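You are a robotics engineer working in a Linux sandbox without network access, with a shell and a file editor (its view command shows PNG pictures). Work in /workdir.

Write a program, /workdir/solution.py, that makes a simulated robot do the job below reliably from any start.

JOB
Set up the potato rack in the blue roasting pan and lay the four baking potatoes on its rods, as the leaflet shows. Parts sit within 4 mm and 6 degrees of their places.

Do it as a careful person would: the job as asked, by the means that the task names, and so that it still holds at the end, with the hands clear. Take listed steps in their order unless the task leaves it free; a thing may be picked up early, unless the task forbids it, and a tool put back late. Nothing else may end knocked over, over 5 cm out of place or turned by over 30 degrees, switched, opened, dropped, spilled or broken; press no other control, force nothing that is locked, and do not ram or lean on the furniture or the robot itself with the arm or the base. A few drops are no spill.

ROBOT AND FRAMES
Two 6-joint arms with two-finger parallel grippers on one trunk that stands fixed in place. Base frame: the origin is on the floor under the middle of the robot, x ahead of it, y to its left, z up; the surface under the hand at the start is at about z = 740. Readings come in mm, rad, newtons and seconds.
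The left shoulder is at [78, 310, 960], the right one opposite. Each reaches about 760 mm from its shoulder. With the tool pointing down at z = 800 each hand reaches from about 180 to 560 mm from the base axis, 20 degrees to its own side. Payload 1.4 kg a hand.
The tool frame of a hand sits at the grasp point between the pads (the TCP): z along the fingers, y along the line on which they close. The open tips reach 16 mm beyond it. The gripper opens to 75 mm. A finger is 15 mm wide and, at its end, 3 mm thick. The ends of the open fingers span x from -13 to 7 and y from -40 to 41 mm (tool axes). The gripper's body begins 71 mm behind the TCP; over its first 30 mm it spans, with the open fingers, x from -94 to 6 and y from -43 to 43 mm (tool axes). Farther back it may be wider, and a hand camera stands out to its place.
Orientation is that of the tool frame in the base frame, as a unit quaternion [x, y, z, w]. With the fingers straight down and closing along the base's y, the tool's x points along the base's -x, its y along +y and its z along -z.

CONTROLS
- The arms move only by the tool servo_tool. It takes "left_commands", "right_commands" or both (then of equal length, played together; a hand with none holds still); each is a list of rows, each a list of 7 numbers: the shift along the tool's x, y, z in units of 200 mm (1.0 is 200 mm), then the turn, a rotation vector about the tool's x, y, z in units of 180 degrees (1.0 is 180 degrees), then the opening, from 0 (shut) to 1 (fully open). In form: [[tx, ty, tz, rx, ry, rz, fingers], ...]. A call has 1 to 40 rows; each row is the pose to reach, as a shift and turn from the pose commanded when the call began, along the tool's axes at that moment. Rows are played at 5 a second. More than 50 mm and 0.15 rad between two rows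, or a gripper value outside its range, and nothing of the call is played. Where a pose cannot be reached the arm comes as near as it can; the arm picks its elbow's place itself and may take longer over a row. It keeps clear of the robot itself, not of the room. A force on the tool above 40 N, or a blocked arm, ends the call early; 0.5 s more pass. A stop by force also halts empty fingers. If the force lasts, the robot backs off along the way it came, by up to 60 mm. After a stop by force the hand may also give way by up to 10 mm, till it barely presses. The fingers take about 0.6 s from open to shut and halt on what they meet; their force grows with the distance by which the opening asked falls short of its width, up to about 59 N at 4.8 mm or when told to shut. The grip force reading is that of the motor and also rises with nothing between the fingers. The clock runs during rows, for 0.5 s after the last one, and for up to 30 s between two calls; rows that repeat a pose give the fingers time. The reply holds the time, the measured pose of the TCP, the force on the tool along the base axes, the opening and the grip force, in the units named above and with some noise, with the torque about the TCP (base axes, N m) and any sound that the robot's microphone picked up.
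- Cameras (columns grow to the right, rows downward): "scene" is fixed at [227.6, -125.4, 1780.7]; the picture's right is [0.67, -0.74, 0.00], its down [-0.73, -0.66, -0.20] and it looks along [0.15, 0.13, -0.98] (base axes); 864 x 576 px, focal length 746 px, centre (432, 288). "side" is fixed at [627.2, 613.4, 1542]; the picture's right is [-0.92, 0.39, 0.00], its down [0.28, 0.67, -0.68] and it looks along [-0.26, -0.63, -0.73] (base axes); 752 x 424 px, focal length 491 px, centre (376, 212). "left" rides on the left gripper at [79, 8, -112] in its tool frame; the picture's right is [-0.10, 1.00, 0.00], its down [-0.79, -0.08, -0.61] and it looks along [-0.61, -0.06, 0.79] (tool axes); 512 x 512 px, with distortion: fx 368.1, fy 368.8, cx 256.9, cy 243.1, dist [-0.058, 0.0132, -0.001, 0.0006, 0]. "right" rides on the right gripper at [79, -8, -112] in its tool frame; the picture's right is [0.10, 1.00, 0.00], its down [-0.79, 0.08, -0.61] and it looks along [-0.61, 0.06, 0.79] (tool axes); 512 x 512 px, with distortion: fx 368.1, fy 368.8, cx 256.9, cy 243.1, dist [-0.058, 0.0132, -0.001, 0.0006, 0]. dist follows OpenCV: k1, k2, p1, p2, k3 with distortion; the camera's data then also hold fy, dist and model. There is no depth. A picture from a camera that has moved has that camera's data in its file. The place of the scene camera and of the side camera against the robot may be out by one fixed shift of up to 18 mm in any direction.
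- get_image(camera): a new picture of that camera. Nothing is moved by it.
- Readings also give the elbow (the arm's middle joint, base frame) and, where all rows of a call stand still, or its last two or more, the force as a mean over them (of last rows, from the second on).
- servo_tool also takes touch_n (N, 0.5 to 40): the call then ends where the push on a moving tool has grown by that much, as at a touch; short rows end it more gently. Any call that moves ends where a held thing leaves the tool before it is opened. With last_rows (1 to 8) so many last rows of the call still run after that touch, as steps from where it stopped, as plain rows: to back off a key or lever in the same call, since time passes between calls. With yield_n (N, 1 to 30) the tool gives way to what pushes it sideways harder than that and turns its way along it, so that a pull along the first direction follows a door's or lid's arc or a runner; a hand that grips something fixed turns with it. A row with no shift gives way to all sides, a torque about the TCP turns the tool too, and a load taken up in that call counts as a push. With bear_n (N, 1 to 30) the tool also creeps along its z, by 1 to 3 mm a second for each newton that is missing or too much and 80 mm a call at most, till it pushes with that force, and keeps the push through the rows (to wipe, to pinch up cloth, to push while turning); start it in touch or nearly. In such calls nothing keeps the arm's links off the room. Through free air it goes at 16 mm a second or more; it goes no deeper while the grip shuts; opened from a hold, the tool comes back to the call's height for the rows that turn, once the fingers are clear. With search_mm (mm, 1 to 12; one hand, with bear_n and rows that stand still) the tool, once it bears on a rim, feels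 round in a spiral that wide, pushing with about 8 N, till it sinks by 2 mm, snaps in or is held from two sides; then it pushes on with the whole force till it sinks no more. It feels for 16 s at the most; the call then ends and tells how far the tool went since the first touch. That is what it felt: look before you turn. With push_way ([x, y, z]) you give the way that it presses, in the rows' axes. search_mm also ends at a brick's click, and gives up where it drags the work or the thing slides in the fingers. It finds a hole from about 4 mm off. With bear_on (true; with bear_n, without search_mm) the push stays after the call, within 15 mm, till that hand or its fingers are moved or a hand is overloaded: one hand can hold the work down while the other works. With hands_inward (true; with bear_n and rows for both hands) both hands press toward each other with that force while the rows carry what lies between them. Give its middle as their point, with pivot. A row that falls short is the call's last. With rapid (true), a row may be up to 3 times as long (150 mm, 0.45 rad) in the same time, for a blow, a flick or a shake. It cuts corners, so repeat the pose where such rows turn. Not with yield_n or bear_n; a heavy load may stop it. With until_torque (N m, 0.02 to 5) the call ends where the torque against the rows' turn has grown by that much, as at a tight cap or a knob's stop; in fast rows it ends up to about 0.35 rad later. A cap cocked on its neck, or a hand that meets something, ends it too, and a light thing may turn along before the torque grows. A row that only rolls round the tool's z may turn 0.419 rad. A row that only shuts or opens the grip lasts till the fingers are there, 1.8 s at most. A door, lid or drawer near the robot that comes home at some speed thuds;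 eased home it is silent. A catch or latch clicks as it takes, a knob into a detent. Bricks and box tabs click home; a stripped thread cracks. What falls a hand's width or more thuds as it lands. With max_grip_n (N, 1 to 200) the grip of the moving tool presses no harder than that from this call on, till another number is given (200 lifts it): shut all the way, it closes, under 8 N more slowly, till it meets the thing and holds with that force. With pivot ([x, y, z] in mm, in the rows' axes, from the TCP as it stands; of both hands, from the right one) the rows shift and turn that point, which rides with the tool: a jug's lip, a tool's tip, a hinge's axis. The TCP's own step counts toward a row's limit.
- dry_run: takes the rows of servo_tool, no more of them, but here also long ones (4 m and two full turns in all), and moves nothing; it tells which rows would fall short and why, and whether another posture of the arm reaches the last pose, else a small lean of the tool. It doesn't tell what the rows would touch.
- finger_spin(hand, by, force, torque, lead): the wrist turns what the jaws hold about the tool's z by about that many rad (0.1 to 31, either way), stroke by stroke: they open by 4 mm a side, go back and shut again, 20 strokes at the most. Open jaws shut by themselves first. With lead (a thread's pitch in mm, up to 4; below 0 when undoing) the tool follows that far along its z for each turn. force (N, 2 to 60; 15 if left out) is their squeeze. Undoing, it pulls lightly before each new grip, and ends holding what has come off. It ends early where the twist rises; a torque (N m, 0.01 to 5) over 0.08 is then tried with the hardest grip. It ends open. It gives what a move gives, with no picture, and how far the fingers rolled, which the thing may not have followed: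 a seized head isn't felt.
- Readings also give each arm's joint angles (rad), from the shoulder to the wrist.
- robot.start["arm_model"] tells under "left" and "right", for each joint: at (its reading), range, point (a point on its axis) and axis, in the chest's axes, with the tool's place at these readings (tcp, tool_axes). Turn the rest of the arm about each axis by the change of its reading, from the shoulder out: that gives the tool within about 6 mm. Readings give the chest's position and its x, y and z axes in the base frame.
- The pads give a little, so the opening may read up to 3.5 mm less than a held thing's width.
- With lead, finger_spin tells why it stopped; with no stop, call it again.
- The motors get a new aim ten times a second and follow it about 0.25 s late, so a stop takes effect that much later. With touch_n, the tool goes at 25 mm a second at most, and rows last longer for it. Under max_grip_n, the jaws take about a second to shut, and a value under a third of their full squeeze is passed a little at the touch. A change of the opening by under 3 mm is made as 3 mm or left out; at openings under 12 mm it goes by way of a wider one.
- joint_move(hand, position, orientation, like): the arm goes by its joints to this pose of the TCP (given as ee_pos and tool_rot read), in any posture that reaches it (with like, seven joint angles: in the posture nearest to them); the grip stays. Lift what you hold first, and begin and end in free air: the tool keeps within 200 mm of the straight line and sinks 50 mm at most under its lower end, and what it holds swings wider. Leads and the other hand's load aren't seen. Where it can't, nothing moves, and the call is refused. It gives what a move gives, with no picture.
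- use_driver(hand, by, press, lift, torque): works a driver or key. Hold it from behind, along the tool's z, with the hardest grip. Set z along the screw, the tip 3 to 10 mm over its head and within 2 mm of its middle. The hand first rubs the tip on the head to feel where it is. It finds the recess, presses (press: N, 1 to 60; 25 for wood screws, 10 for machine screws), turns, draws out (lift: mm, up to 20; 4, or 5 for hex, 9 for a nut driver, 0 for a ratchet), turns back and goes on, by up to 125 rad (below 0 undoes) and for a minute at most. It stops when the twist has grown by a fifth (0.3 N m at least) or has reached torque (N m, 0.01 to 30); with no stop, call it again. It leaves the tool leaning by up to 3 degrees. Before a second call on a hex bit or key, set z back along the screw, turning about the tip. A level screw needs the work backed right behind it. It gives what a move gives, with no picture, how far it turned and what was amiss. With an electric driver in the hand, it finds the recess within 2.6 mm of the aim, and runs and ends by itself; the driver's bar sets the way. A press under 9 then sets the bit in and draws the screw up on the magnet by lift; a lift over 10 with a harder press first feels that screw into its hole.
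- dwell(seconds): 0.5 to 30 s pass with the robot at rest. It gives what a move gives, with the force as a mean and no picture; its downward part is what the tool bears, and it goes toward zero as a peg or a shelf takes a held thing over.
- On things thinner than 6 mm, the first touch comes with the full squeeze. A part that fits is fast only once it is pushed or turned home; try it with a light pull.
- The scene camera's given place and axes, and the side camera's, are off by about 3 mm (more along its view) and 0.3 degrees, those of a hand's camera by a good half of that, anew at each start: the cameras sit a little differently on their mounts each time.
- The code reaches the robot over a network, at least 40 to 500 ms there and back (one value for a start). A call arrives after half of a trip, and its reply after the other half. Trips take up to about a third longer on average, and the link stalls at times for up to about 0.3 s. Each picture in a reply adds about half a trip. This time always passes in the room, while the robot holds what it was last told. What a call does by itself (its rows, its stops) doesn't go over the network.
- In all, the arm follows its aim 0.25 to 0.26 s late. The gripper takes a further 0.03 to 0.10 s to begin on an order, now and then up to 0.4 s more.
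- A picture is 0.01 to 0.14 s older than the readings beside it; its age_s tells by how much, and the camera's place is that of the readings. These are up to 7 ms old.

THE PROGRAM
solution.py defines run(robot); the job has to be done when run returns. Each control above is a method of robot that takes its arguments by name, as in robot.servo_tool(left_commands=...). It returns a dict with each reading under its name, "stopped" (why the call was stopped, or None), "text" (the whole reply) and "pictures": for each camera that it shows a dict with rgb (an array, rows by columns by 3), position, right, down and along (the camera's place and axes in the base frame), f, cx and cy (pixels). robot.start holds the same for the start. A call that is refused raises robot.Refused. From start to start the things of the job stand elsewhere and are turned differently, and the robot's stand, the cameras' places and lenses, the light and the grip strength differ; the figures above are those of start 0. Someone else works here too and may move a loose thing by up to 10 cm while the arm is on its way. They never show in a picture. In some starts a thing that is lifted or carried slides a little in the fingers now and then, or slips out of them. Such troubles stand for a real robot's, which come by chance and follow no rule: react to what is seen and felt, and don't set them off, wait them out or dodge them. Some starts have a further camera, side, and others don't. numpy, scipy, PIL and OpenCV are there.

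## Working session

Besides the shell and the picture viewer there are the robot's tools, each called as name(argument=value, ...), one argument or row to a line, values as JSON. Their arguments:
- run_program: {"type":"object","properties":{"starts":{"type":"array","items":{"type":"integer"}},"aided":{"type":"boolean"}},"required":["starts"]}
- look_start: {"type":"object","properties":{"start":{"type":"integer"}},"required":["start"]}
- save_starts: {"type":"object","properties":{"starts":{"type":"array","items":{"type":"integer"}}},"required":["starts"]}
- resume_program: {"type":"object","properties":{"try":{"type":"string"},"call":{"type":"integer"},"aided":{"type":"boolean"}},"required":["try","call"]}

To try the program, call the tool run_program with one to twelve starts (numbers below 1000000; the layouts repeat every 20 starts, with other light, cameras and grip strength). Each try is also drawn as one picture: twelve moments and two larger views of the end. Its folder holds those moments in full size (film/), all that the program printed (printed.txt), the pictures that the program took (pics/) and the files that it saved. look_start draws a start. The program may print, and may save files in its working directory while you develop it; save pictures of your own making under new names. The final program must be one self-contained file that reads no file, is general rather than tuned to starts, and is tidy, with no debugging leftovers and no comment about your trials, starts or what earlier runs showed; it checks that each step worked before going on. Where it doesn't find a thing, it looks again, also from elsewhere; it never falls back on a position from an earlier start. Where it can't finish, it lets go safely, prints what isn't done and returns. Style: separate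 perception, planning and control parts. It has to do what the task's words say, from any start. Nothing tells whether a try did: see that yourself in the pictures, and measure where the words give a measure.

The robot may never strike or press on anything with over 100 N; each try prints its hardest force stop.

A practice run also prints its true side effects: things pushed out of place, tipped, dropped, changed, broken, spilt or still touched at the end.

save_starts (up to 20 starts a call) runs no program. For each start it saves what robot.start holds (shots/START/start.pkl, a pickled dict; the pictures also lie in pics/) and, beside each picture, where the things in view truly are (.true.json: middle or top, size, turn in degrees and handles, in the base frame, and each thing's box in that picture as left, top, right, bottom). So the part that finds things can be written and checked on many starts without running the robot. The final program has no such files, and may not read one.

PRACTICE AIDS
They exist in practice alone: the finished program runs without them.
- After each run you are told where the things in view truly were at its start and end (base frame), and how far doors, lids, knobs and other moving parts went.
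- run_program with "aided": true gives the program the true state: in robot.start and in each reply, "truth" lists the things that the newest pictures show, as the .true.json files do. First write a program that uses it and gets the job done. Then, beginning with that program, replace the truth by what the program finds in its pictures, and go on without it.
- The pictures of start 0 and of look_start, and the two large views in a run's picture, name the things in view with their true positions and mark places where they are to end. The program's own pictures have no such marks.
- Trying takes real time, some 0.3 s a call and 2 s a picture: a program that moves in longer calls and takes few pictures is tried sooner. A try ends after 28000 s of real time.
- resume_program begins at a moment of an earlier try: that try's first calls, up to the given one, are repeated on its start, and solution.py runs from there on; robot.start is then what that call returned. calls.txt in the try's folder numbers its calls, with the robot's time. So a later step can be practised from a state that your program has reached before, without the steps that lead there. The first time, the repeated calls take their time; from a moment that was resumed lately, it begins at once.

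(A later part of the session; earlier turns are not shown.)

```bash
cd /workdir && cat src/25_things.py src/30_calib.py src/35_scene.py
```

```text
class Coloured(Convex):
    """A blue (hue 1) or brown (hue -1) thing, told from what is round it by its colour."""

    def __init__(self, vertices, hue, least):
        super().__init__(vertices)
        self.hue, self.least = hue, least

    def colour_edge(self, view, pixels, normals, reach):
        """Where the colour ends, roughly, and the profiles in which that was found."""
        offsets, colours = view.profiles(pixels, normals, reach + 5)
        tint = self.hue * blueness(gaussian_filter1d(colours, 1.0, axis=1))
        rough, _, k = peaks(-slope(tint, 1.5) * (np.abs(offsets) <= reach), offsets)
        i = np.arange(len(k))
        inner, outer = (i, np.maximum(k - 7, 0)), (i, np.minimum(k + 7, len(offsets) - 1))
        ok = (tint[inner] - tint[outer] > 0.22) & (tint[inner] > self.least) & (tint[outer] < self.least + 0.05)
        return offsets, linear(colours), np.abs(offsets - rough[:, None]) < 2.6, inner, outer, ok

    def match(self, view, pixels, normals, reach):
        offsets, light, near, inner, outer, ok = self.colour_edge(view, pixels, normals, reach)
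        own, other = light[inner], unit(light[outer])
        amount = np.einsum("ijk,ik->ij", light, own - other * (own * other).sum(1, keepdims=True))
        return peaks(-slope(amount) * near, offsets)[0], ok


class Wooden(Coloured):
    """A brown thing that is made up of boxes."""

    def __init__(self, *boxes):
        super().__init__(np.vstack([corners(*box) for box in boxes]), -1, 0.25)
        self.boxes = boxes

    def edges(self, eye, spacing):
        parts = []
        for box in self.boxes:
            points, tangents = Convex(corners(*box)).edges(eye, spacing)
            beyond, keep = points + 400 * unit(points - eye), np.ones(len(points), bool)
            for other in self.boxes:
                if other is not box:
                    keep &= ~behind_box(beyond, eye, *other)
            parts.append(np.c_[points, tangents][keep])
        return np.hsplit(np.vstack(parts), 2)


class PanRim(Coloured):
    """The pan's outline where it is the rim; lower down, the glossy wall mirrors the table."""

    def edges(self, eye, spacing):
        points, tangents = super().edges(eye, spacing)
        return points[points[:, 2] > 24], tangents[points[:, 2] > 24]

    def match(self, view, pixels, normals, reach):
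        offsets, light, near, _, _, ok = self.colour_edge(view, pixels, normals, reach)
        found, rise, k = peaks(slope(light[..., 0]) * near, offsets)
        before, after, beyond = (light[np.arange(len(k)), np.clip(k + n, 0, len(offsets) - 1), 0] for n in (-4, 3, 6))
        return found, ok & (rise > 1.0) & (beyond > 1.25 * before) & (beyond > 0.8 * after)


class PostTops(Shape):
    """The tops of the posts that form the pan's slots: lighter than what is round them."""

    covers = tuple(((x - 3.5, -135, 0), (x + 3.5, 135, 28.5)) for x in (-83, 83))

    def __init__(self):
        loops = []
        for sx, sy, inner in itertools.product((1, -1), (1, -1), (99.4, 113.4)):
            (x0, x1), (y0, y1) = sorted([sx * 66.9, sx * 84]), sorted([sy * inner, sy * (inner + 7.05)])
            loops.append([(x, y, POST_TOP) for x, y in ((x0, y0), (x0, y1), (x1, y1), (x1, y0))])
        starts, ends = np.reshape(loops, (-1, 3)), np.roll(loops, -1, 1).reshape(-1, 3)
        self.starts, self.ends = starts + unit(ends - starts), ends - unit(ends - starts)

    def edges(self, eye, spacing):
        return along_lines(self.starts, self.ends, eye, 0.7 * spacing)[:2]

    def match(self, view, pixels, normals, reach):
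        reach = min(reach, 5)
        offsets, colours = view.profiles(pixels, normals, reach + 2, along=1)
        light = colours.mean(2)
        _, fall, k = peaks(-slope(light) * closeness(offsets, reach), offsets)
        found, _, _ = peaks(-slope(linear(light)) * (np.abs(offsets - offsets[k, None]) < 1.6), offsets)
        return found, (fall > 2.0) & (blueness(colours[np.arange(len(k)), k]) > 0.2)


class Plate(Shape):
    """A notched plate. Its frame is at the middle of its foot, with x along it and z up."""

    def __init__(self):
        outline = [(-80, 0), (-80, 49), (-77.4, 52)]
        for x in NOTCHES:
            outline += [(x - 7.2, 52), (x - 4.6, 49), (x - 4.6, 40), (x + 4.6, 40), (x + 4.6, 49), (x + 7.2, 52)]
        outline += [(77.4, 52), (80, 49), (80, 0)]
        self.corners = np.array([(x, 0, z) for x, z in outline], float)
        self.sides = np.roll(self.corners, -1, 0) - self.corners
        self.outward = unit(np.cross(self.sides, [0, 1, 0]))
        self.vertices = corners((-80, -2.5, 0), (80, 2.5, 52))
        limits = np.r_[-80, np.ravel([(x - 4.6, x + 4.6) for x in NOTCHES]), 80].reshape(-1, 2)
        self.covers = (((-79.7, -2.3, 0.3), (79.7, 2.3, 39.8)),) + tuple(
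            ((a + 0.2, -2.3, 30), (b - 0.2, 2.3, 48.8)) for a, b in limits) + tuple(
            ((a + 2.8, -2.3, 30), (b - 2.8, 2.3, 51.8)) for a, b in limits)

    def edges(self, eye, spacing):
        shown = ((eye - self.corners) * self.outward).sum(1) > 0
        half, starts, ends = np.array([0, 2.5, 0]), [], []
        for side in (1, -1):
            which = shown | (side * eye[1] > 2.5)
            starts.append(self.corners[which] + side * half)
            ends.append(starts[-1] + self.sides[which])
        which = shown | np.roll(shown, 1)
        starts.append(self.corners[which] - 0.7 * half)
        ends.append(self.corners[which] + 0.7 * half)
        return along_lines(np.vstack(starts), np.vstack(ends), eye, 0.7 * spacing)[:2]


class PlateEdgeOn(Plate):
    """A plate as a hand sees it from in line with it: its near end and its top."""

    def edges(self, eye, spacing):
        points, tangents = super().edges(eye, spacing)
        keep = (points[:, 0] < -79.9) | (points[:, 2] > 48.9)
        return points[keep], tangents[keep]

    def search(self, view, T, pivot, distance, turn):
        """Slides and turns the plate in its own plane till the steps of its top lie on edges."""
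        points, tangents = self.edges(apply(inv(T), view.eye), 2e-3)
        points = np.unique(points[np.abs(tangents[:, 1]) > 0.9].round(2) * [1, 0, 1], axis=0)
        points = points[~np.any([behind_box(points, apply(inv(T), view.eye), *box) for box in self.covers], 0)]
        light = cv2.GaussianBlur(np.log(view.image.mean(2) + 20), (0, 0), sigmaX=1.5, sigmaY=0.7)
        strength = np.minimum(np.abs(np.gradient(light, axis=0)), 0.07) * view.free
        steps = np.arange(-distance, distance + 0.1, 0.4)
        moves = np.array([(x, 0, z) for x in steps for z in steps])
        best = (-np.inf, T)
        for angle in np.arange(-turn, turn + 0.1, 0.4):
            turned = shift(*pivot) @ pose(rot_y(angle)) @ shift(*-np.asarray(pivot, float))
            score = view.sample(view.project(apply(T, apply(turned, points) + moves[:, None])), strength).sum(1)
            score = score * (1 - 0.004 * norm(moves, axis=1) - 0.004 * abs(angle))
            if score.max() > best[0]:
                best = (score.max(), T @ shift(*moves[score.argmax()]) @ turned)
        return best[1]


class PlateTop(Plate):
    """What shows of a plate above the pan's rim."""

    def edges(self, eye, spacing):
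        points, tangents = super().edges(eye, spacing)
        return points[points[:, 2] > 30], tangents[points[:, 2] > 30]


class RodShaft(Shape):
    """The shaft of a rod. The rod's frame is at its middle, with x along it."""

    covers = tuple(((x - 3, -7, -7), (x + 3, 7, 7)) for x in (-119, 119))

    def edges(self, eye, spacing):
        distance = np.hypot(eye[1], eye[2])
        angles = np.arctan2(eye[2], eye[1]) + np.array([1, -1]) * np.arccos(min(1.0, 4 / distance))
        touches = np.c_[np.zeros(2), 4 * np.cos(angles), 4 * np.sin(angles)]
        reach = np.array([[114.0, 0, 0], [-114.0, 0, 0]])
        return along_lines(touches - reach, touches + reach, eye, 1.5 * spacing)[:2]


class RodHead(Convex):
    def __init__(self, end):
        t = np.linspace(0, 2 * np.pi, 24, endpoint=False)
        super().__init__(np.vstack([np.c_[np.full(24, end * x), r * np.cos(t), r * np.sin(t)]
                                    for x, r in ((116, 6.9), (116.2, 7), (121, 7), (122, 6))]))
        self.covers = (((-116, -4.5, -4.5), (116, 4.5, 4.5)),)

    def edges(self, eye, spacing):
        return super().edges(eye, 0.6 * spacing)


def fit_held_rod(view, T):
    """Finds a rod in the fingers of the hand that took the picture, by its two heads.

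    The near head is close to the camera. The far one is the first bright ridge along the shaft,
    in the slit between the fingers.
    """
    head, doubt = RodHead(-1), spread(1.5, 1, 1.5, 0.01, 0.01, 0.01)
    sight = unit(([-119, 0, 0] - apply(inv(T), view.eye)) * [1, 0, 1])
    grid = itertools.product(np.arange(-8, 8.1, 2), np.arange(-2.8, 2.9, 0.35), np.arange(-12, 12.1, 0.35))
    moves = np.array(list(grid)) @ [sight, [0, 1, 0], np.cross(sight, [0, 1, 0])]
    scores = head.scores(view, T, moves) * (1 - 0.01 * norm(moves, axis=1))
    T = fit_shape([head], [view], T @ shift(*moves[scores.argmax()]), doubt, (4, 3, 2)).pose
    poses = [T @ shift(-119, 0, 0) @ pose(rot_y(angle)) @ shift(119, 0, 0) for angle in np.arange(11, -8, -0.1)]
    pixels = view.project([[apply(P, (119, y, np.sqrt(49 - y * y))) for P in poses]
                           for y in np.array([-1, -2, -3]) * SIDE[view.name]])
    ridge = -gaussian_filter1d(np.log(view.sample(pixels).mean((0, 2)) + 20), 2.5, order=2)
    if ridge.max() < 0.008:
        return Fit(T)
    first = np.argmax(ridge > 0.008)
    return fit_shape([head], [view], poses[first + ridge[first:first + 12].argmax()], doubt, (3, 2))


def fit_potato(views, T, doubt, reaches=(30, 20, 12, 8, 5, 3, 2)):
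    """Fits a potato near a pose, trying it each way round."""
    turns = [pose(rot_z(yaw) @ rot_x(roll)) for yaw in (0, 180) for roll in (0, 180)]
    return max((fit_shape(POTATO, views, T @ turn, doubt, reaches) for turn in turns), key=lambda fit: fit.count)


def corners(low, high):
    return np.array(list(itertools.product(*zip(low, high))), float)


def pan_vertices():
    loops = []
    for t in np.linspace(0, np.pi / 2, 4):
        c, s = 1 - np.cos(t), 1 - np.sin(t)
        for inset, z in ((2.5 * c, 28 - 2.5 * s), (1.2 + 6.4 * c, 6.4 * s)):
            for k, (sx, sy) in enumerate([(1, 1), (-1, 1), (-1, -1), (1, -1)]):
                a = (k + np.linspace(0, 1, 7)) * np.pi / 2
                loops.append(np.c_[sx * 72.6 + (12.4 - inset) * np.cos(a),
                                   sy * 122.6 + (12.4 - inset) * np.sin(a), np.full(7, z)])
    return np.vstack(loops)


def potato_vertices(count=900):
    """A potato, with x along it and y across its width: an ellipsoid scaled by a polynomial."""
    k = np.arange(count) + 0.5
    x, turn = 1 - 2 * k / count, k * np.pi * (3 - 5 ** 0.5)
    u = np.c_[x, np.sqrt(1 - x * x) * np.cos(turn), np.sqrt(1 - x * x) * np.sin(turn)]
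    powers = [(i, j, n - i - j) for n in (5, 6) for i in range(n + 1) for j in range(n + 1 - i)]
    scale = sum(c * np.prod(u ** p, axis=1) for c, p in zip(POTATO_TERMS, powers))
    return (u * scale[:, None] * [44, 27, 21]) @ rot_x(POTATO_ROLL)


POST_TOP = 24.3
POTATO_HEIGHT, POTATO_ROLL = 20.3, 13.0
NOTCHES = (-55, -21, 21, 55)
HOLDER_SLOTS = (-24, 24)
REST_PLACES = (-49.5, -16.5, 16.5, 49.5)
POTATO_TERMS = (
    -0.092, 0.052, -0.285, 0.034, -0.082, 0.005, -0.030, -0.005, -0.086, -0.056, -0.028, -0.339, 0.295,
    -0.536, -0.055, 0.027, 0.063, 0.023, 0.079, 0.135, -0.033, 1.039, 0.176, 3.214, 0.169, 2.973, 0.067,
    0.978, -0.062, 0.050, 0.255, 0.018, -0.003, -0.005, 3.449, 0.352, 6.827, 0.363, 3.217, 0.341,
    -0.037, 0.241, -0.119, 4.041, -0.015, 4.143, -0.099, 0.046, 0.854)

PAN_OUTLINE = Coloured(pan_vertices(), 1, 0.25)
PAN = (PanRim(pan_vertices(), 1, 0.25), PostTops())
HOLDER = (Wooden(((-38, -88, 0), (38, 88, 18))).covered(((x - 5, -83, 18), (x + 5, 83, 61)) for x in HOLDER_SLOTS),)
REST = (Wooden(((-74.8, -65.5, 0), (74.8, 65.5, 7)), *(((x - 5.3, -63.6, 7), (x + 5.3, 63.6, 22)) for x in (-65, 65)))
        .covered(((-125, y - 6.5, 17), (125, y + 6.5, 27)) for y in REST_PLACES),)
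PLATE, PLATE_EDGE_ON = (Plate(),), (PlateEdgeOn(),)
ROD = (RodShaft(), RodHead(1), RodHead(-1))
POTATO = (Coloured(potato_vertices(), -1, 0.25),)


class TopView:
    """A picture laid flat on a level, for finding things by their colour and outline."""

    CELL = 2.5

    def __init__(self, view, low, high, z):
        self.view, self.z = view, z
        xs, ys = (np.arange(a, b, self.CELL) for a, b in zip(low, high))
        self.places = np.stack(np.meshgrid(xs, ys, [z], indexing="ij"), -1)[:, :, 0]
        pixels = view.project(self.places)
        self.known = view.shows(pixels) & ((self.places - view.eye) @ view.pose[:3, 2] > 20)
        self.tint = blueness(view.sample(pixels, cv2.GaussianBlur(view.image, (0, 0), 0.8)))

    def footprint(self, vertices, T, size):
        """The cells that a convex thing hides, in a square of that size round its place."""
        points = apply(T, vertices)
        eye = self.view.eye if self.view.name in HANDS else T[:3, 3] + [0, 0, 1e4]
        flat = eye + (points - eye) * ((self.z - eye[2]) / np.minimum(points[:, 2] - eye[2], -1))[:, None]
        cells = ((flat - T[:3, 3])[:, 1::-1] / self.CELL + size // 2) * 16
        mask = np.zeros((size, size), np.uint8)
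        return cv2.fillConvexPoly(mask, cv2.convexHull(cells.astype(np.int32)), 1, shift=4)

    def scores(self, shape, z, yaws):
        """For each cell the best agreement (up to 1) of the shape's outline there, and its yaw."""
        colour = np.clip((shape.hue * self.tint - 0.2) / 0.08, -1, 1).astype(np.float32)
        if shape.covers:
            colour = cv2.morphologyEx(colour, cv2.MORPH_CLOSE, cv2.getStructuringElement(cv2.MORPH_ELLIPSE, (7, 7)))
        colour *= self.known
        size = 2 * int(np.abs(shape.vertices[:, :2]).max() * 1.3 / self.CELL + 16) + 1
        middle, brush = self.places.mean((0, 1)), cv2.getStructuringElement(cv2.MORPH_ELLIPSE, (9, 9))
        best, best_yaw = np.full(colour.shape, -1.0), np.zeros(colour.shape)
        for yaw in yaws:
            T = flat_pose(middle[0], middle[1], z, yaw)
            body = self.footprint(shape.vertices, T, size)
            inner, outer = body - cv2.erode(body, brush), cv2.dilate(body, brush) - body
            kernel = (inner / max(inner.sum(), 1) - outer / max(outer.sum(), 1)).astype(np.float32) / 2
            score = cv2.filter2D(colour, -1, kernel, borderType=cv2.BORDER_CONSTANT)
            best_yaw[score > best] = yaw
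            best = np.maximum(best, score)
        return best, best_yaw

    def search(self, shape, z, yaws, count=1, apart=50.0, allowed=None):
        """The best places of a shape, as (score, pose), no nearer to each other than `apart`."""
        score, yaw = self.scores(shape, z, yaws)
        if allowed is not None:
            score[~allowed(self.places)] = -1
        found = []
        for _ in range(count):
            cell = np.unravel_index(score.argmax(), score.shape)
            found.append((score[cell], flat_pose(*self.places[cell][:2], z, yaw[cell])))
            score[norm(self.places - self.places[cell], axis=2) < apart] = -1
        return found


def adjoint(T):
    """Carries a small motion of a frame over to the frame T that rides on it."""
    R, (x, y, z) = T[:3, :3].T, T[:3, 3]
    return np.block([[R, -R @ np.array([[0, -z, y], [z, 0, -x], [-y, x, 0]])], [np.zeros((3, 3)), R]])


class Calibration:
    """Where the hands and cameras truly are, worked out from sightings of things on the table.

    Each arm has an offset and some play in every joint, and its camera sits a little off on its
    mount. The unknowns are these, the table's height, and x, y and yaw of each mark (a thing
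    that stood still while it was sighted).
    """

    SCATTER = 0.09 * DEG
    ARM_PRIOR = np.r_[np.zeros(12), np.array([0.15, 0.05, 0.04, 0.04, 0.06, 0.07]) * DEG]
    ARM_SIGMA = np.r_[np.full(6, 2.0 * DEG), spread(1.5, 1.5, 1.5, 0.2, 0.2, 0.2), np.full(6, 0.04 * DEG)]
    TABLE = 36

    def __init__(self, chains):
        self.chains = chains
        self.prior = np.r_[self.ARM_PRIOR, self.ARM_PRIOR, 0.0]
        self.sigma = np.r_[self.ARM_SIGMA, self.ARM_SIGMA, 2.0]
        self.values = self.prior.copy()
        self.covariance = np.diag(self.sigma ** 2)
        self.sightings = []

    @property
    def table(self):
        return TABLE_Z + self.values[self.TABLE]

    def offsets(self, hand):
        return self.values[18 * HANDS.index(hand):][:6]

    def mount_error(self, hand):
        return from_twist(self.values[18 * HANDS.index(hand) + 6:][:6])

    def play(self, hand):
        return self.values[18 * HANDS.index(hand) + 12:][:6]

    def angles(self, hand, readings, slack):
        """The true joint angles; slack tells to which side (-1 to 1) each joint's play is taken up."""
        return readings + self.offsets(hand) - self.play(hand) * slack

    def tool(self, view):
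        return self.chains[view.name].forward(self.angles(view.name, view.joints, view.slack))

    def camera(self, view):
        return self.tool(view) @ view.mount @ self.mount_error(view.name)

    def new_mark(self, T, doubt):
        """Adds a mark believed at T, give or take so many mm, and returns its handle."""
        start = [T[0, 3], T[1, 3], heading(T) * DEG]
        sigma = [doubt, doubt, doubt / 200]
        self.prior, self.values = np.r_[self.prior, start], np.r_[self.values, start]
        self.sigma = np.r_[self.sigma, sigma]
        self.covariance = block_diag(self.covariance, np.diag(np.square(sigma)))
        return len(self.values) - 3

    def mark(self, k):
        return flat_pose(*self.values[k:k + 2], self.table, self.values[k + 2] / DEG)

    def _model(self, view, k):
        """How the mark's place in the camera changes with the unknowns, and the noise in it."""
        at, arm = self.mark(k), 18 * HANDS.index(view.name)
        joints = self.chains[view.name].jacobian(view.joints + self.offsets(view.name), at)
        J = np.zeros((6, len(self.values)))
        J[:, arm:arm + 6], J[:, arm + 12:arm + 18] = -joints, joints * view.slack
        J[:, arm + 6:arm + 12] = -adjoint(inv(self.camera(view)) @ at)
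        J[:3, k:k + 2], J[5, k + 2], J[2, self.TABLE] = at[:2, :3].T, 1, 1
        return J, joints @ joints.T * self.SCATTER ** 2 + np.diag(spread(0.4, 0.4, 0.4, 0.08, 0.08, 0.08) ** 2)

    def doubt(self, view, k):
        """The covariance of where a mark will be found by a view."""
        J, noise = self._model(view, k)
        return J @ self.covariance @ J.T + noise

    def add(self, view, k, fit):
        self.sightings.append((view, k, inv(view.pose) @ fit.measured, inv(fit.information + 1e-9 * np.eye(6))))
        self.solve()

    def solve(self):
        """Updates the unknowns, and returns how badly each sighting agrees with them."""
        for _ in range(3):
            information = np.diag(self.sigma ** -2.0)
            pull, misses = (self.prior - self.values) / self.sigma ** 2, []
            for view, k, seen, covariance in self.sightings:
                J, noise = self._model(view, k)
                miss = to_twist(inv(self.mark(k)) @ self.camera(view) @ seen)
                weight = inv(covariance + noise)
                misses.append(np.sqrt(abs(miss @ weight @ miss)))
                weight = weight * min(1.0, 3.5 / misses[-1])
                information, pull = information + J.T @ weight @ J, pull + J.T @ weight @ miss
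            self.covariance = inv(information)
            self.values = self.values + self.covariance @ pull
        return np.array(misses)


class Landmark:
    """A thing that stands flat on the table, followed from picture to picture."""

    def __init__(self, outline, shapes, calibration, T):
        self.outline, self.shapes, self.calibration = outline, shapes, calibration
        self.mark = calibration.new_mark(T, 12.0)

    @property
    def pose(self):
        return self.calibration.mark(self.mark)

    def touched(self, doubt=1.5):
        """Allows for the thing having been nudged."""
        self.mark = self.calibration.new_mark(self.pose, doubt)

    def moved_to(self, T):
        self.mark = self.calibration.new_mark(T, 8.0)

    def sight(self, view, covers=()):
        """Fits the thing in a view near where it was, and lets the calibration learn from that.

        Returns its pose as this view has it, or None if it isn't there.
        """
        view.pose = self.calibration.camera(view)
        doubt = self.calibration.doubt(view, self.mark)
        shapes = [shape.covered(covers) for shape in self.shapes]
        starts, least = [self.pose], (35, 0.55)
        if np.sqrt(doubt[0, 0] + doubt[1, 1]) > 8:
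            offsets = np.random.default_rng(0).multivariate_normal(np.zeros(6), doubt / 3, 6)
            starts += [self._search(view, 60, 9)] + [self.pose @ from_twist(offset) for offset in offsets]
            starts = [fit_shape([self.outline.covered(covers)], [view], self.pose, doubt, (30, 24, 16, 10, 6), T).pose
                      for T in starts]
            least = (55, 0.7)
        fit = max((fit_shape(shapes, [view], self.pose, 2 * doubt, (10, 6, 4, 3, 2), T) for T in starts),
                  key=lambda fit: fit.count)
        miss = to_twist(inv(self.pose) @ fit.pose)
        if not fit.good(*least) or miss @ np.linalg.solve(doubt, miss) > 40:
            return None
        self.calibration.add(view, self.mark, fit)
        return self.calibration.camera(view) @ inv(view.pose) @ fit.pose

    def find_again(self, view, covers=()):
        """Looks for the thing in a wider area, in case it has been moved."""
        view.pose = self.calibration.camera(view)
        start, doubt = self._search(view, 130, 45), spread(10, 10, 2, 0.4, 0.4, 5)
        T = fit_shape([self.outline.covered(covers)], [view], start, doubt, (24, 16, 10, 6)).pose
        fit = fit_shape([shape.covered(covers) for shape in self.shapes], [view], start, doubt, (10, 6, 4, 3, 2), T)
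        if not fit.good(60, 0.7):
            return None
        self.mark = self.calibration.new_mark(fit.pose, 4.0)
        return self.sight(view, covers)

    def _search(self, view, distance, turn):
        T = self.pose
        top = TopView(view, T[:2, 3] - distance - 160, T[:2, 3] + distance + 160, T[2, 3] + 16)
        return top.search(self.outline, T[2, 3], heading(T) + np.arange(-turn, turn + 1, 3),
                          allowed=lambda places: norm(places[..., :2] - T[:2, 3], axis=-1) < distance)[0][1]


def level(T):
    return flat_pose(*T[:3, 3], heading(T))


def survey(view):
    """The rough places of all things in a picture from above; None for what isn't seen."""
    top = TopView(view, (200, -640), (800, 580), TABLE_Z + 18)
    taken, found = [], {}

    def free(places):
        clear = np.ones(places.shape[:2], bool)
        for T, half_x, half_y in taken:
            local = apply(inv(T), places)
            clear &= (np.abs(local[..., 0]) > half_x + 15) | (np.abs(local[..., 1]) > half_y + 15)
        return clear

    for name, shapes in (("pan", PAN), ("rest", REST), ("holder", HOLDER)):
        score, T = top.search(shapes[0], TABLE_Z, range(-90, 90, 3), allowed=free)[0]
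        found[name] = None
        if score > 0.56:
            found[name] = level(fit_shape(shapes, [view], T, spread(4, 4, 0.1, 0.01, 0.01, 2), (5, 4, 3)).pose)
            taken.append((T, *shapes[0].vertices.max(0)[:2]))
    places = top.search(POTATO[0], TABLE_Z + POTATO_HEIGHT, range(-90, 90, 10), 4, allowed=free)
    found["potatoes"] = [T for score, T in places if score > 0.65]
    return found
```

```bash
cd /workdir && cat src/40_plan.py src/45_world.py src/50_arm.py
```

```text
# ======================================================================================
# PLANNING
# ======================================================================================

def grasp(pitch, roll, point):
    """The tool's pose in a thing's frame: closing across it, with the camera on its -x side."""
    return pose(rot_x(roll) @ rot_y(-pitch) @ DOWN, point)


def lifted(T, height):
    return shift(0, 0, height) @ T


def aim_camera(mount, target, yaw, pitch, distance, row_angle):
    """The tool's pose that puts a target so far from the camera, and so many degrees up the picture."""
    R = rot_z(yaw) @ rot_y(-pitch) @ DOWN
    sight = apply(mount, distance * np.array([0, -np.sin(row_angle * DEG), np.cos(row_angle * DEG)]))
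    return pose(R, np.asarray(target, float) - R @ sight)


def hand_balls(opening):
    """The hand as balls in the tool's frame: x, y, z and radius."""
    balls = [(85, 0, -122, 24), (45, 0, -130, 22), (-44, 0, -135, 42), (-44, 0, -185, 42)]
    for side in (1, -1):
        y = opening / 2
        balls += [(2, side * (y + 1.5), 13, 4), (-2, side * (y + 3), 0, 7), (-6, side * (y + 6), -18, 11),
                  (-12, side * (y + 10), -42, 17), (-36, side * (y + 10), -55, 15),
                  (-12, side * max(28, y + 12), -82, 20), (-74, side * max(28, y + 12), -88, 20)]
    return np.array(balls, float)


def box_balls(low, high, radius):
    """A long thing as a row of balls along its x."""
    xs = np.linspace(low[0] + radius, high[0] - radius, int((high[0] - low[0]) / 14) + 1)
    zs = np.unique([low[2] + radius, high[2] - radius])
    return np.array([(x, 0, z, radius) for x in xs for z in zs], float)


def moved_balls(T, balls):
    return np.c_[apply(T, balls[:, :3]), balls[:, 3]]


class Room:
    """What the arms have to keep clear of: the table and a set of named boxes."""

    def __init__(self):
        self.boxes, self.table = {}, TABLE_Z

    def put(self, name, T, low, high, rounding=0.0):
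        self.boxes[name] = (inv(T), (np.asarray(low) + high) / 2, (np.asarray(high) - low) / 2 - rounding, rounding)

    def drop(self, name):
        self.boxes.pop(name, None)

    def clearance(self, balls, ignore=()):
        least = (balls[:, 2] - balls[:, 3]).min() - self.table
        for name, (to_box, middle, half, rounding) in self.boxes.items():
            if name not in ignore and name[0] not in ignore:
                beyond = np.abs(apply(to_box, balls[:, :3]) - middle) - half
                gaps = norm(np.maximum(beyond, 0), axis=1) + np.minimum(beyond.max(1), 0) - balls[:, 3]
                least = min(least, gaps.min() - rounding)
        return least


class Planner:
    """Postures and paths for one arm, in its true joint angles."""

    SEED = np.array([0.0, 0.8, 1.2, 0.6, 1.57, 0.0])

    def __init__(self, hand, calibration, room):
        self.hand, self.calibration, self.room = hand, calibration, room
        self.chain = calibration.chains[hand]
        self.load = np.zeros((0, 4))
        self.opening = 75.0
        self.other_arm = np.zeros((0, 4))

    def angles(self, T, margin=0.07, seed=None):
        """The angles for a pose, or None unless it is well within reach."""
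        if seed is None:
            seed = self.SEED + [np.arctan2(T[1, 3] - 310 * SIDE[self.hand], T[0, 3] - 78), 0, 0, 0, 0, 0]
        q = self.chain.inverse(T, seed)
        if q is None:
            return None
        readings = q - self.calibration.offsets(self.hand)
        room = min((readings - self.chain.range[:, 0]).min(), (self.chain.range[:, 1] - readings).min())
        return q if room > margin and readings[2] > 0.38 + margin else None

    def balls(self, q):
        """The arm, the hand and what it holds, as balls in the base frame."""
        T, joints, _ = self.chain.frames(q)
        forearm = [np.r_[joints[2] + (joints[3] - joints[2]) * t, 42] for t in (0, 0.33, 0.67, 1)]
        return np.vstack([moved_balls(T, np.vstack([hand_balls(self.opening), self.load])), forearm])

    def clearance(self, q, ignore=()):
        balls = self.balls(q)
        least = self.room.clearance(balls, ignore)
        trunk = np.hypot(np.maximum(balls[:, 0] - 130, 0), np.maximum(np.abs(balls[:, 1]) - 150, 0))
        least = min(least, (trunk - balls[:, 3]).min())
        if len(self.other_arm):
            gaps = norm(balls[:, None, :3] - self.other_arm[:, :3], axis=2) - balls[:, 3:] - self.other_arm[:, 3]
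            least = min(least, gaps.min() - 20)
        return least

    def first_free(self, poses, gap, ignore=()):
        """The first of some poses that is within reach and has that much room round it."""
        for T in poses:
            q = self.angles(T)
            if q is not None and self.clearance(q, ignore) >= gap:
                return T
        return None

    def strain(self, T, height):
        """0 for a pose that the arm takes with its elbow well bent, 1 at full stretch, None beyond that.

        The arm also has to reach the pose that lies `height` above it.
        """
        q = self.angles(T, 0.05)
        if q is None or self.angles(lifted(T, height), 0.05, q) is None:
            return None
        return max(0.0, (58 - q[2] / DEG) / 32)

    def leaning(self, seat, held):
        """A seat, rolled toward the robot by as little as brings a held part there without strain."""
        best = (np.inf, None)
        for lean in range(0, 40, 3):
            rolled = seat @ pose(rot_x(SIDE[self.hand] * lean))
            strain = self.strain(rolled @ inv(held), 30)
            if strain is not None and strain + lean / 40 < best[0]:
                best = (strain + lean / 40, rolled)
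        return best[1]

    def between(self, a, b, step):
        """Angles on the way from a to b, about `step` mm apart at the tool."""
        A, B = self.chain.forward(a), self.chain.forward(b)
        length = max(norm(B[:3, 3] - A[:3, 3]), 300 * norm(rotvec(inv(A) @ B)), 300 * np.abs(b - a).max())
        count = max(1, int(np.ceil(length / step)))
        return [a + (b - a) * k / count for k in range(1, count + 1)]

    def straight(self, q, T, step):
        """Angles that take the tool along a straight line; None if that leaves the arm's reach."""
        A, path = self.chain.forward(q), []
        way = to_twist(inv(A) @ T)
        count = max(1, int(np.ceil(max(norm(way[:3]), 300 * norm(way[3:])) / step)))
        for k in range(1, count + 1):
            q = self.angles(A @ from_twist(way * k / count), 0.01, q)
            if q is None:
                return None
            path.append(q)
        return path

    def route(self, q, T, gap=15.0):
        """Waypoints to a pose that keep clear of everything; None if there are none."""
        goal = self.angles(T, 0.02)
        if goal is None:
            return None
        A, ends = self.chain.forward(q), (self.clearance(q), self.clearance(goal))
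        detours = [(0, 0), (25, 0), (50, 0), (40, 50), (85, 0), (80, 60), (130, 40), (110, 130)]
        leave = [self._detour(A, q, *d) for d in detours]
        enter = [self._detour(T, goal, *d) for d in detours]
        for i, j in sorted(itertools.product(range(len(detours)), repeat=2), key=lambda p: (max(p), sum(p))):
            if leave[i] is None or enter[j] is None:
                continue
            waypoints = [q] + [leave[i]] * (i > 0) + [enter[j]] * (j > 0) + [goal]
            path = [p for a, b in zip(waypoints, waypoints[1:]) for p in self.between(a, b, 15)]
            if all(self.clearance(p) >= min(gap, ends[0] - 2 + 2 * k, ends[1] - 2 + 2 * (len(path) - 1 - k))
                   for k, p in enumerate(path)):
                return waypoints[1:]
        return None

    def _detour(self, T, q, up, back):
        inward = unit([78 - T[0, 3], 310 * SIDE[self.hand] - T[1, 3], 0])
        return self.angles(shift(*(back * inward + [0, 0, up])) @ T, 0.03, q)



def potato_grip(pitch, roll):
    return grasp(pitch, roll, (0, 0, 0)) @ shift(0, 0, -7)


def plan_potato(planner, source, name, seat, most_lean, most_roll):
    """The best way for one arm to take a potato and lay it flat on a seat.

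    Returns its cost, the grip in the potato's frame and the potato's goal; None if there is none.
    """
    ways = []
    for pitch, lean in itertools.product((18, 25, 32, 38), range(-15, most_lean + 1, 3)):
        roll = SIDE[planner.hand] * lean
        strain = planner.strain(seat @ potato_grip(pitch, roll), 30)
        if strain is not None:
            ways += [(strain + (lean / 20) ** 2 + ((pitch - 25) / 20) ** 2 + abs(left) / 3, pitch, roll, left)
                     for left in range(-most_roll, most_roll + 1, 3)]
    shoulder = np.array([78, 310 * SIDE[planner.hand], 0])
    lying = upright(source, (source[:3, 3] - shoulder) * [1, 1, 0])
    for cost, pitch, roll, left in sorted(ways):
        grip = potato_grip(pitch, roll - left)
        if (planner.strain(lying @ grip, 50) is not None and planner.first_free([lying @ grip], 4, [name]) is not None
                and planner.first_free([seat @ potato_grip(pitch, roll)], 1, [name, "rod"]) is not None):
            return cost, inv(source) @ lying @ grip, seat @ pose(rot_x(left)) @ inv(lying) @ source
    return None

class Workplace:
    """What is known of the things on the table. Parts of the rack are kept in the pan's frame."""

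    def __init__(self, calibration, room, found):
        self.calibration, self.room = calibration, room
        self.pan = Landmark(PAN_OUTLINE, PAN, calibration, facing(found["pan"], (1, 0, 0)))
        self.holder = Landmark(HOLDER[0], HOLDER, calibration, facing(found["holder"], (1, 0, 0)))
        self.rest = Landmark(REST[0], REST, calibration, facing(found["rest"], (1, 0, 0)))
        self.potatoes = dict(enumerate(found["potatoes"]))
        self.plates, self.rods, self.laid = {}, [], {}
        room.put(("leaflet",), shift(self.pan.pose[0, 3] + 100, self.pan.pose[1, 3], TABLE_Z) @ pose(rot_y(30)),
                 (0, -240, 0), (100, 240, 320))
        room.put(("others",), shift(0, self.rest.pose[1, 3] - 130, TABLE_Z), (330, -400, 0), (800, 0, 120))
        self.refresh()

    def rack(self):
        """The parts that are in the pan, as boxes by name."""
        boxes = {("plate", side): ((-81, 110 * side - 4, 0), (81, 110 * side + 4, 56)) for side in self.plates}
        boxes.update({("rod", x): ((x - 4, -122, ROD_SEAT - 4), (x + 4, 122, ROD_SEAT + 4)) for x in self.rods})
        for place, T in self.laid.items():
            boxes["potato", place] = (T[:3, 3] - [27, 44, 21], T[:3, 3] + [27, 44, 21])
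        return boxes

    def potato(self, key):
        """The pose of a potato on the table, by its number, or on the rack, by its place."""
        return self.potatoes[key] if key in self.potatoes else self.pan.pose @ self.laid[key]

    def refresh(self):
        """Tells the room where things are now."""
        room, pan = self.room, self.pan.pose
        room.table = self.calibration.table
        room.boxes = {name: box for name, box in room.boxes.items() if name[0] in ("leaflet", "others")}
        room.put(("pan",), pan, (-85, -135, 0), (85, 135, 28))
        room.put(("holder",), self.holder.pose, (-38, -88, 0), (38, 88, 58 if len(self.plates) < 2 else 18))
        room.put(("rest",), self.rest.pose, (-122, -66, 0), (122, 66, 30))
        for name, (low, high) in self.rack().items():
            room.put(name, pan, low, high, {"plate": 0, "rod": 4, "potato": 17}[name[0]])
        for key, T in self.potatoes.items():
            room.put(("potato", key), T, (-44, -27, -21), (44, 27, 21), 17)

    def see_pan(self, view):
        return self.pan.sight(view, self.rack().values())

    def see_plate(self, view, pan, side):
        """The pose of a plate that stands in the pan, or None if it isn't seen there."""
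        seat = pan @ self.plates[side]
        covers = [((x - 7, -125 - 110 * side, 37), (x + 7, 125 - 110 * side, 51)) for x in self.rods]
        fit = fit_shape([PlateTop().covered(covers)], [view], seat, spread(2.5, 2, 1.2, 1.5, 0.3, 0.5), (12, 8, 5, 3, 2))
        return fit.pose if fit.good(50, 0.65) else None


# ======================================================================================
# CONTROL
# ======================================================================================

class Trouble(Exception):
    """A step didn't go as planned."""


class Dropped(Trouble):
    """What the hand held has left it."""


class Arm:
    """Drives one arm by its joints, allowing for their friction and play."""

    LAG = np.array([0.22, 0.95, 0.45, 0.42, 0.35, 0.35]) * DEG
    SCATTER = np.array([0.08, 0.2, 0.25, 0.22, 0.14, 0.14]) * DEG

    def __init__(self, robot, hand, calibration, room):
        self.robot, self.hand, self.calibration = robot, hand, calibration
        self.chain, self.plan = calibration.chains[hand], Planner(hand, calibration, room)
        self.other = self.held = None
        self.slack, self.droop, self.push = np.zeros(6), np.zeros(6), np.zeros(6)
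        self.reply = robot.start
        self.readings = self._read(robot.start)
        self.aim = self.readings.copy()
        self.grip = 1.0
        self.mounts = [inv(self.chain.forward(self.readings)) @ View(hand, robot.start["pictures"][hand]).given]

    # ---- what the arm knows of itself

    @property
    def angles(self):
        return self.calibration.angles(self.hand, self.readings, self.slack)

    @property
    def tool(self):
        return self.chain.forward(self.angles)

    @property
    def opening(self):
        return self.reply[self.hand + "_gripper_width"]

    @property
    def mount(self):
        first = self.mounts[0]
        return first @ from_twist(np.median([to_twist(inv(first) @ m) for m in self.mounts], axis=0))

    def _read(self, reply):
        """The joint readings, made finer by the reading of the tool's place."""
        q = np.array(reply[self.hand + "_joint angles"])[Chain.JOINTS]
        place = self.chain.forward(q)[:3, 3]
        J = self.chain.jacobian(q, shift(*place))[:3]
        miss = np.array(reply[self.hand + "_ee_pos"]) - place
        return q + J.T @ np.linalg.solve(J @ J.T + 250 ** 2 * np.eye(3), miss)

    def _moved_to(self, readings):
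        play = np.maximum(self.calibration.play(self.hand), 0.03 * DEG)
        self.slack = np.clip(self.slack + (readings - self.readings) / play, -1, 1)
        self.readings = readings

    def look(self):
        view = View(self.hand, self.robot.get_image(camera=self.hand)["pictures"][self.hand])
        if len(self.mounts) < 25:
            self.mounts.append(inv(self.chain.forward(self.readings)) @ view.given)
        readings = self.chain.inverse(view.given @ inv(self.mount), self.readings)
        if readings is not None:
            self._moved_to(readings)
        view.ride(self.readings, self.slack, self.mount, self.opening)
        view.pose = self.calibration.camera(view)
        return view

    def hold(self, held, balls=np.zeros((0, 4))):
        """Notes the pose of a part in the tool's frame, or with None that the hand is empty."""
        self.held = held
        self.plan.load = balls if held is None else moved_balls(held, balls)

    # ---- moves

    def _play(self, aims, **options):
        """Sends joint aims as rows, in as many calls as that takes."""
        for k in range(0, len(aims), 40):
            origin, part = inv(self.chain.forward(self.aim)), aims[k:k + 40]
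            twists = [to_twist(origin @ self.chain.forward(aim)) for aim in part]
            rows = [[*(t[:3] / 200).tolist(), *(t[3:] / np.pi).tolist(), float(self.grip)] for t in twists]
            self.reply = self.robot.servo_tool(**{self.hand + "_commands": rows}, **options)
            self.aim = part[-1]
            if self.reply["stopped"] or "as far as the arm can" in self.reply["text"]:
                self._moved_to(self._read(self.reply))
                self.aim = self.readings.copy()
                raise Trouble("the move ended early: %s" % (self.reply["stopped"] or self.reply["text"]))

    def follow(self, path, learn=True):
        """Goes through a list of true joint angles, each aim leading its joint by the joint's lag."""
        offsets, play = self.calibration.offsets(self.hand), self.calibration.play(self.hand)
        at, way, turned_at, aims = self.angles, np.zeros(6), self.readings, []
        for q in path:
            moves = np.abs(q - at) > 0.04 * DEG
            turned_at = np.where(moves & (np.sign(q - at) * way < 0), at - offsets + play * way, turned_at)
            way, at = np.where(moves, np.sign(q - at), way), np.where(moves, q, at)
            wanted = np.where(way != 0, at - offsets + play * way, self.readings)
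            aims.append(wanted + self.droop + self.LAG * way + self.push * (self.push * way > 0))
        self._play(self._within_limits(aims) + [aims[-1]])
        self._moved_to(turned_at)
        self._moved_to(self._read(self.reply))
        if learn:
            went = (self.readings - turned_at) * way > 0.08 * DEG
            gain = np.interp(self.readings[2], [45 * DEG, 65 * DEG], [0.1, 0.35])
            self.droop += gain * went * (self.aim - self.readings - self.droop - self.LAG * way)
            self.push = (~went) * way * (np.abs(self.push) * (self.push * way > 0) + 0.12 * DEG)

    def _within_limits(self, aims):
        """The same aims, with more in between wherever two lie too far apart for one row."""
        rows = [self.aim]
        for aim in aims:
            way = to_twist(inv(self.chain.forward(rows[-1])) @ self.chain.forward(aim))
            count = int(max(norm(way[:3]) / 45, norm(way[3:]) / 0.135)) + 1
            rows += [rows[-1] + (aim - rows[-1]) * k / count for k in range(1, count + 1)]
        return rows[1:]

    def travel(self, T, step=36.0):
        """Goes to a pose by a way that is clear of everything."""
        self.plan.other_arm = self.other.plan.balls(self.other.angles)
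        waypoints = self.plan.route(self.angles, T)
        if waypoints is None:
            raise Trouble("no free way for the %s arm" % self.hand)
        path = [q for a, b in zip([self.angles] + waypoints, waypoints) for q in self.plan.between(a, b, step)]
        before = path[-2] if len(path) > 1 else self.angles
        self.follow(path[:-1] + [before + (path[-1] - before) * t for t in (0.6, 0.9, 1.0)])

    def line(self, T, step=12.0, learn=True):
        path = self.plan.straight(self.angles, T, step)
        if path is None:
            raise Trouble("the %s arm can't reach there" % self.hand)
        self.follow(path, learn)

    def miss(self, point, goal, tolerance, hover=None):
        """How far a frame on the tool is from its goal, in tolerances, and how each joint changes that.

        A frame that is to hover above the goal is judged where the shoulder's turn will sink it to.
        """
        frame = self.tool @ point
        error, J = to_twist(inv(frame) @ goal), self.chain.jacobian(self.angles, frame)
        if hover is not None:
            up = goal[:3, 2] @ frame[:3, :3]
            height, climb = -up @ error[:3], up @ J[:3]
            error, J = error + J[:, 1] * height / climb[1], J - np.outer(J[:, 1], climb) / climb[1]
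            error[2], J[2] = hover - height, climb
        return error / tolerance, J / tolerance[:, None]

    def settle(self, point, goal, tolerance, hover=None, tries=6):
        """Nudges the joints that do most good until a frame on the tool is near enough its goal."""
        for _ in range(tries):
            error, J = self.miss(point, goal, tolerance, hover)
            if np.abs(error).max() < 1:
                return True
            best = (np.inf, None)
            for used in itertools.product((0, 1), repeat=6):
                A = J * used
                change = np.linalg.solve(A.T @ A + np.eye(6) / (3 * DEG) ** 2, A.T @ error)
                cost = norm(error - A @ change) ** 2 + norm(A * self.SCATTER) ** 2 + norm(change / (3 * DEG)) ** 2
                if any(used) and cost < best[0]:
                    best = (cost, change)
            self.follow([self.angles + best[1]])
        return np.abs(self.miss(point, goal, tolerance, hover)[0]).max() < 1

    def sink(self, point, depth, press=0.0):
        """Lowers a frame on the tool by the shoulder alone, so that no other joint can jump.

        The shoulder's aim goes on by `press` mm. Returns how far the frame has come down.
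        """
        frame = self.tool @ point
        rate = frame[2, :3] @ self.chain.jacobian(self.angles, frame)[:3, 1]
        turn = np.array([0, -(depth + press) / rate, 0, 0, 0, 0])
        count = 3 + int((depth + press) / 4)
        self.follow([self.angles + turn * t for t in np.linspace(1 / count, 1, count)], learn=False)
        return frame[2, 3] - (self.tool @ point)[2, 3]

    def fingers(self, opening, force=None):
        """Opens or shuts the fingers where the hand is."""
        self.grip, self.plan.opening = opening / 75, opening
        self._play([self.readings + self.droop] * 2, **({"max_grip_n": force} if force else {}))
        self._moved_to(self._read(self.reply))
```

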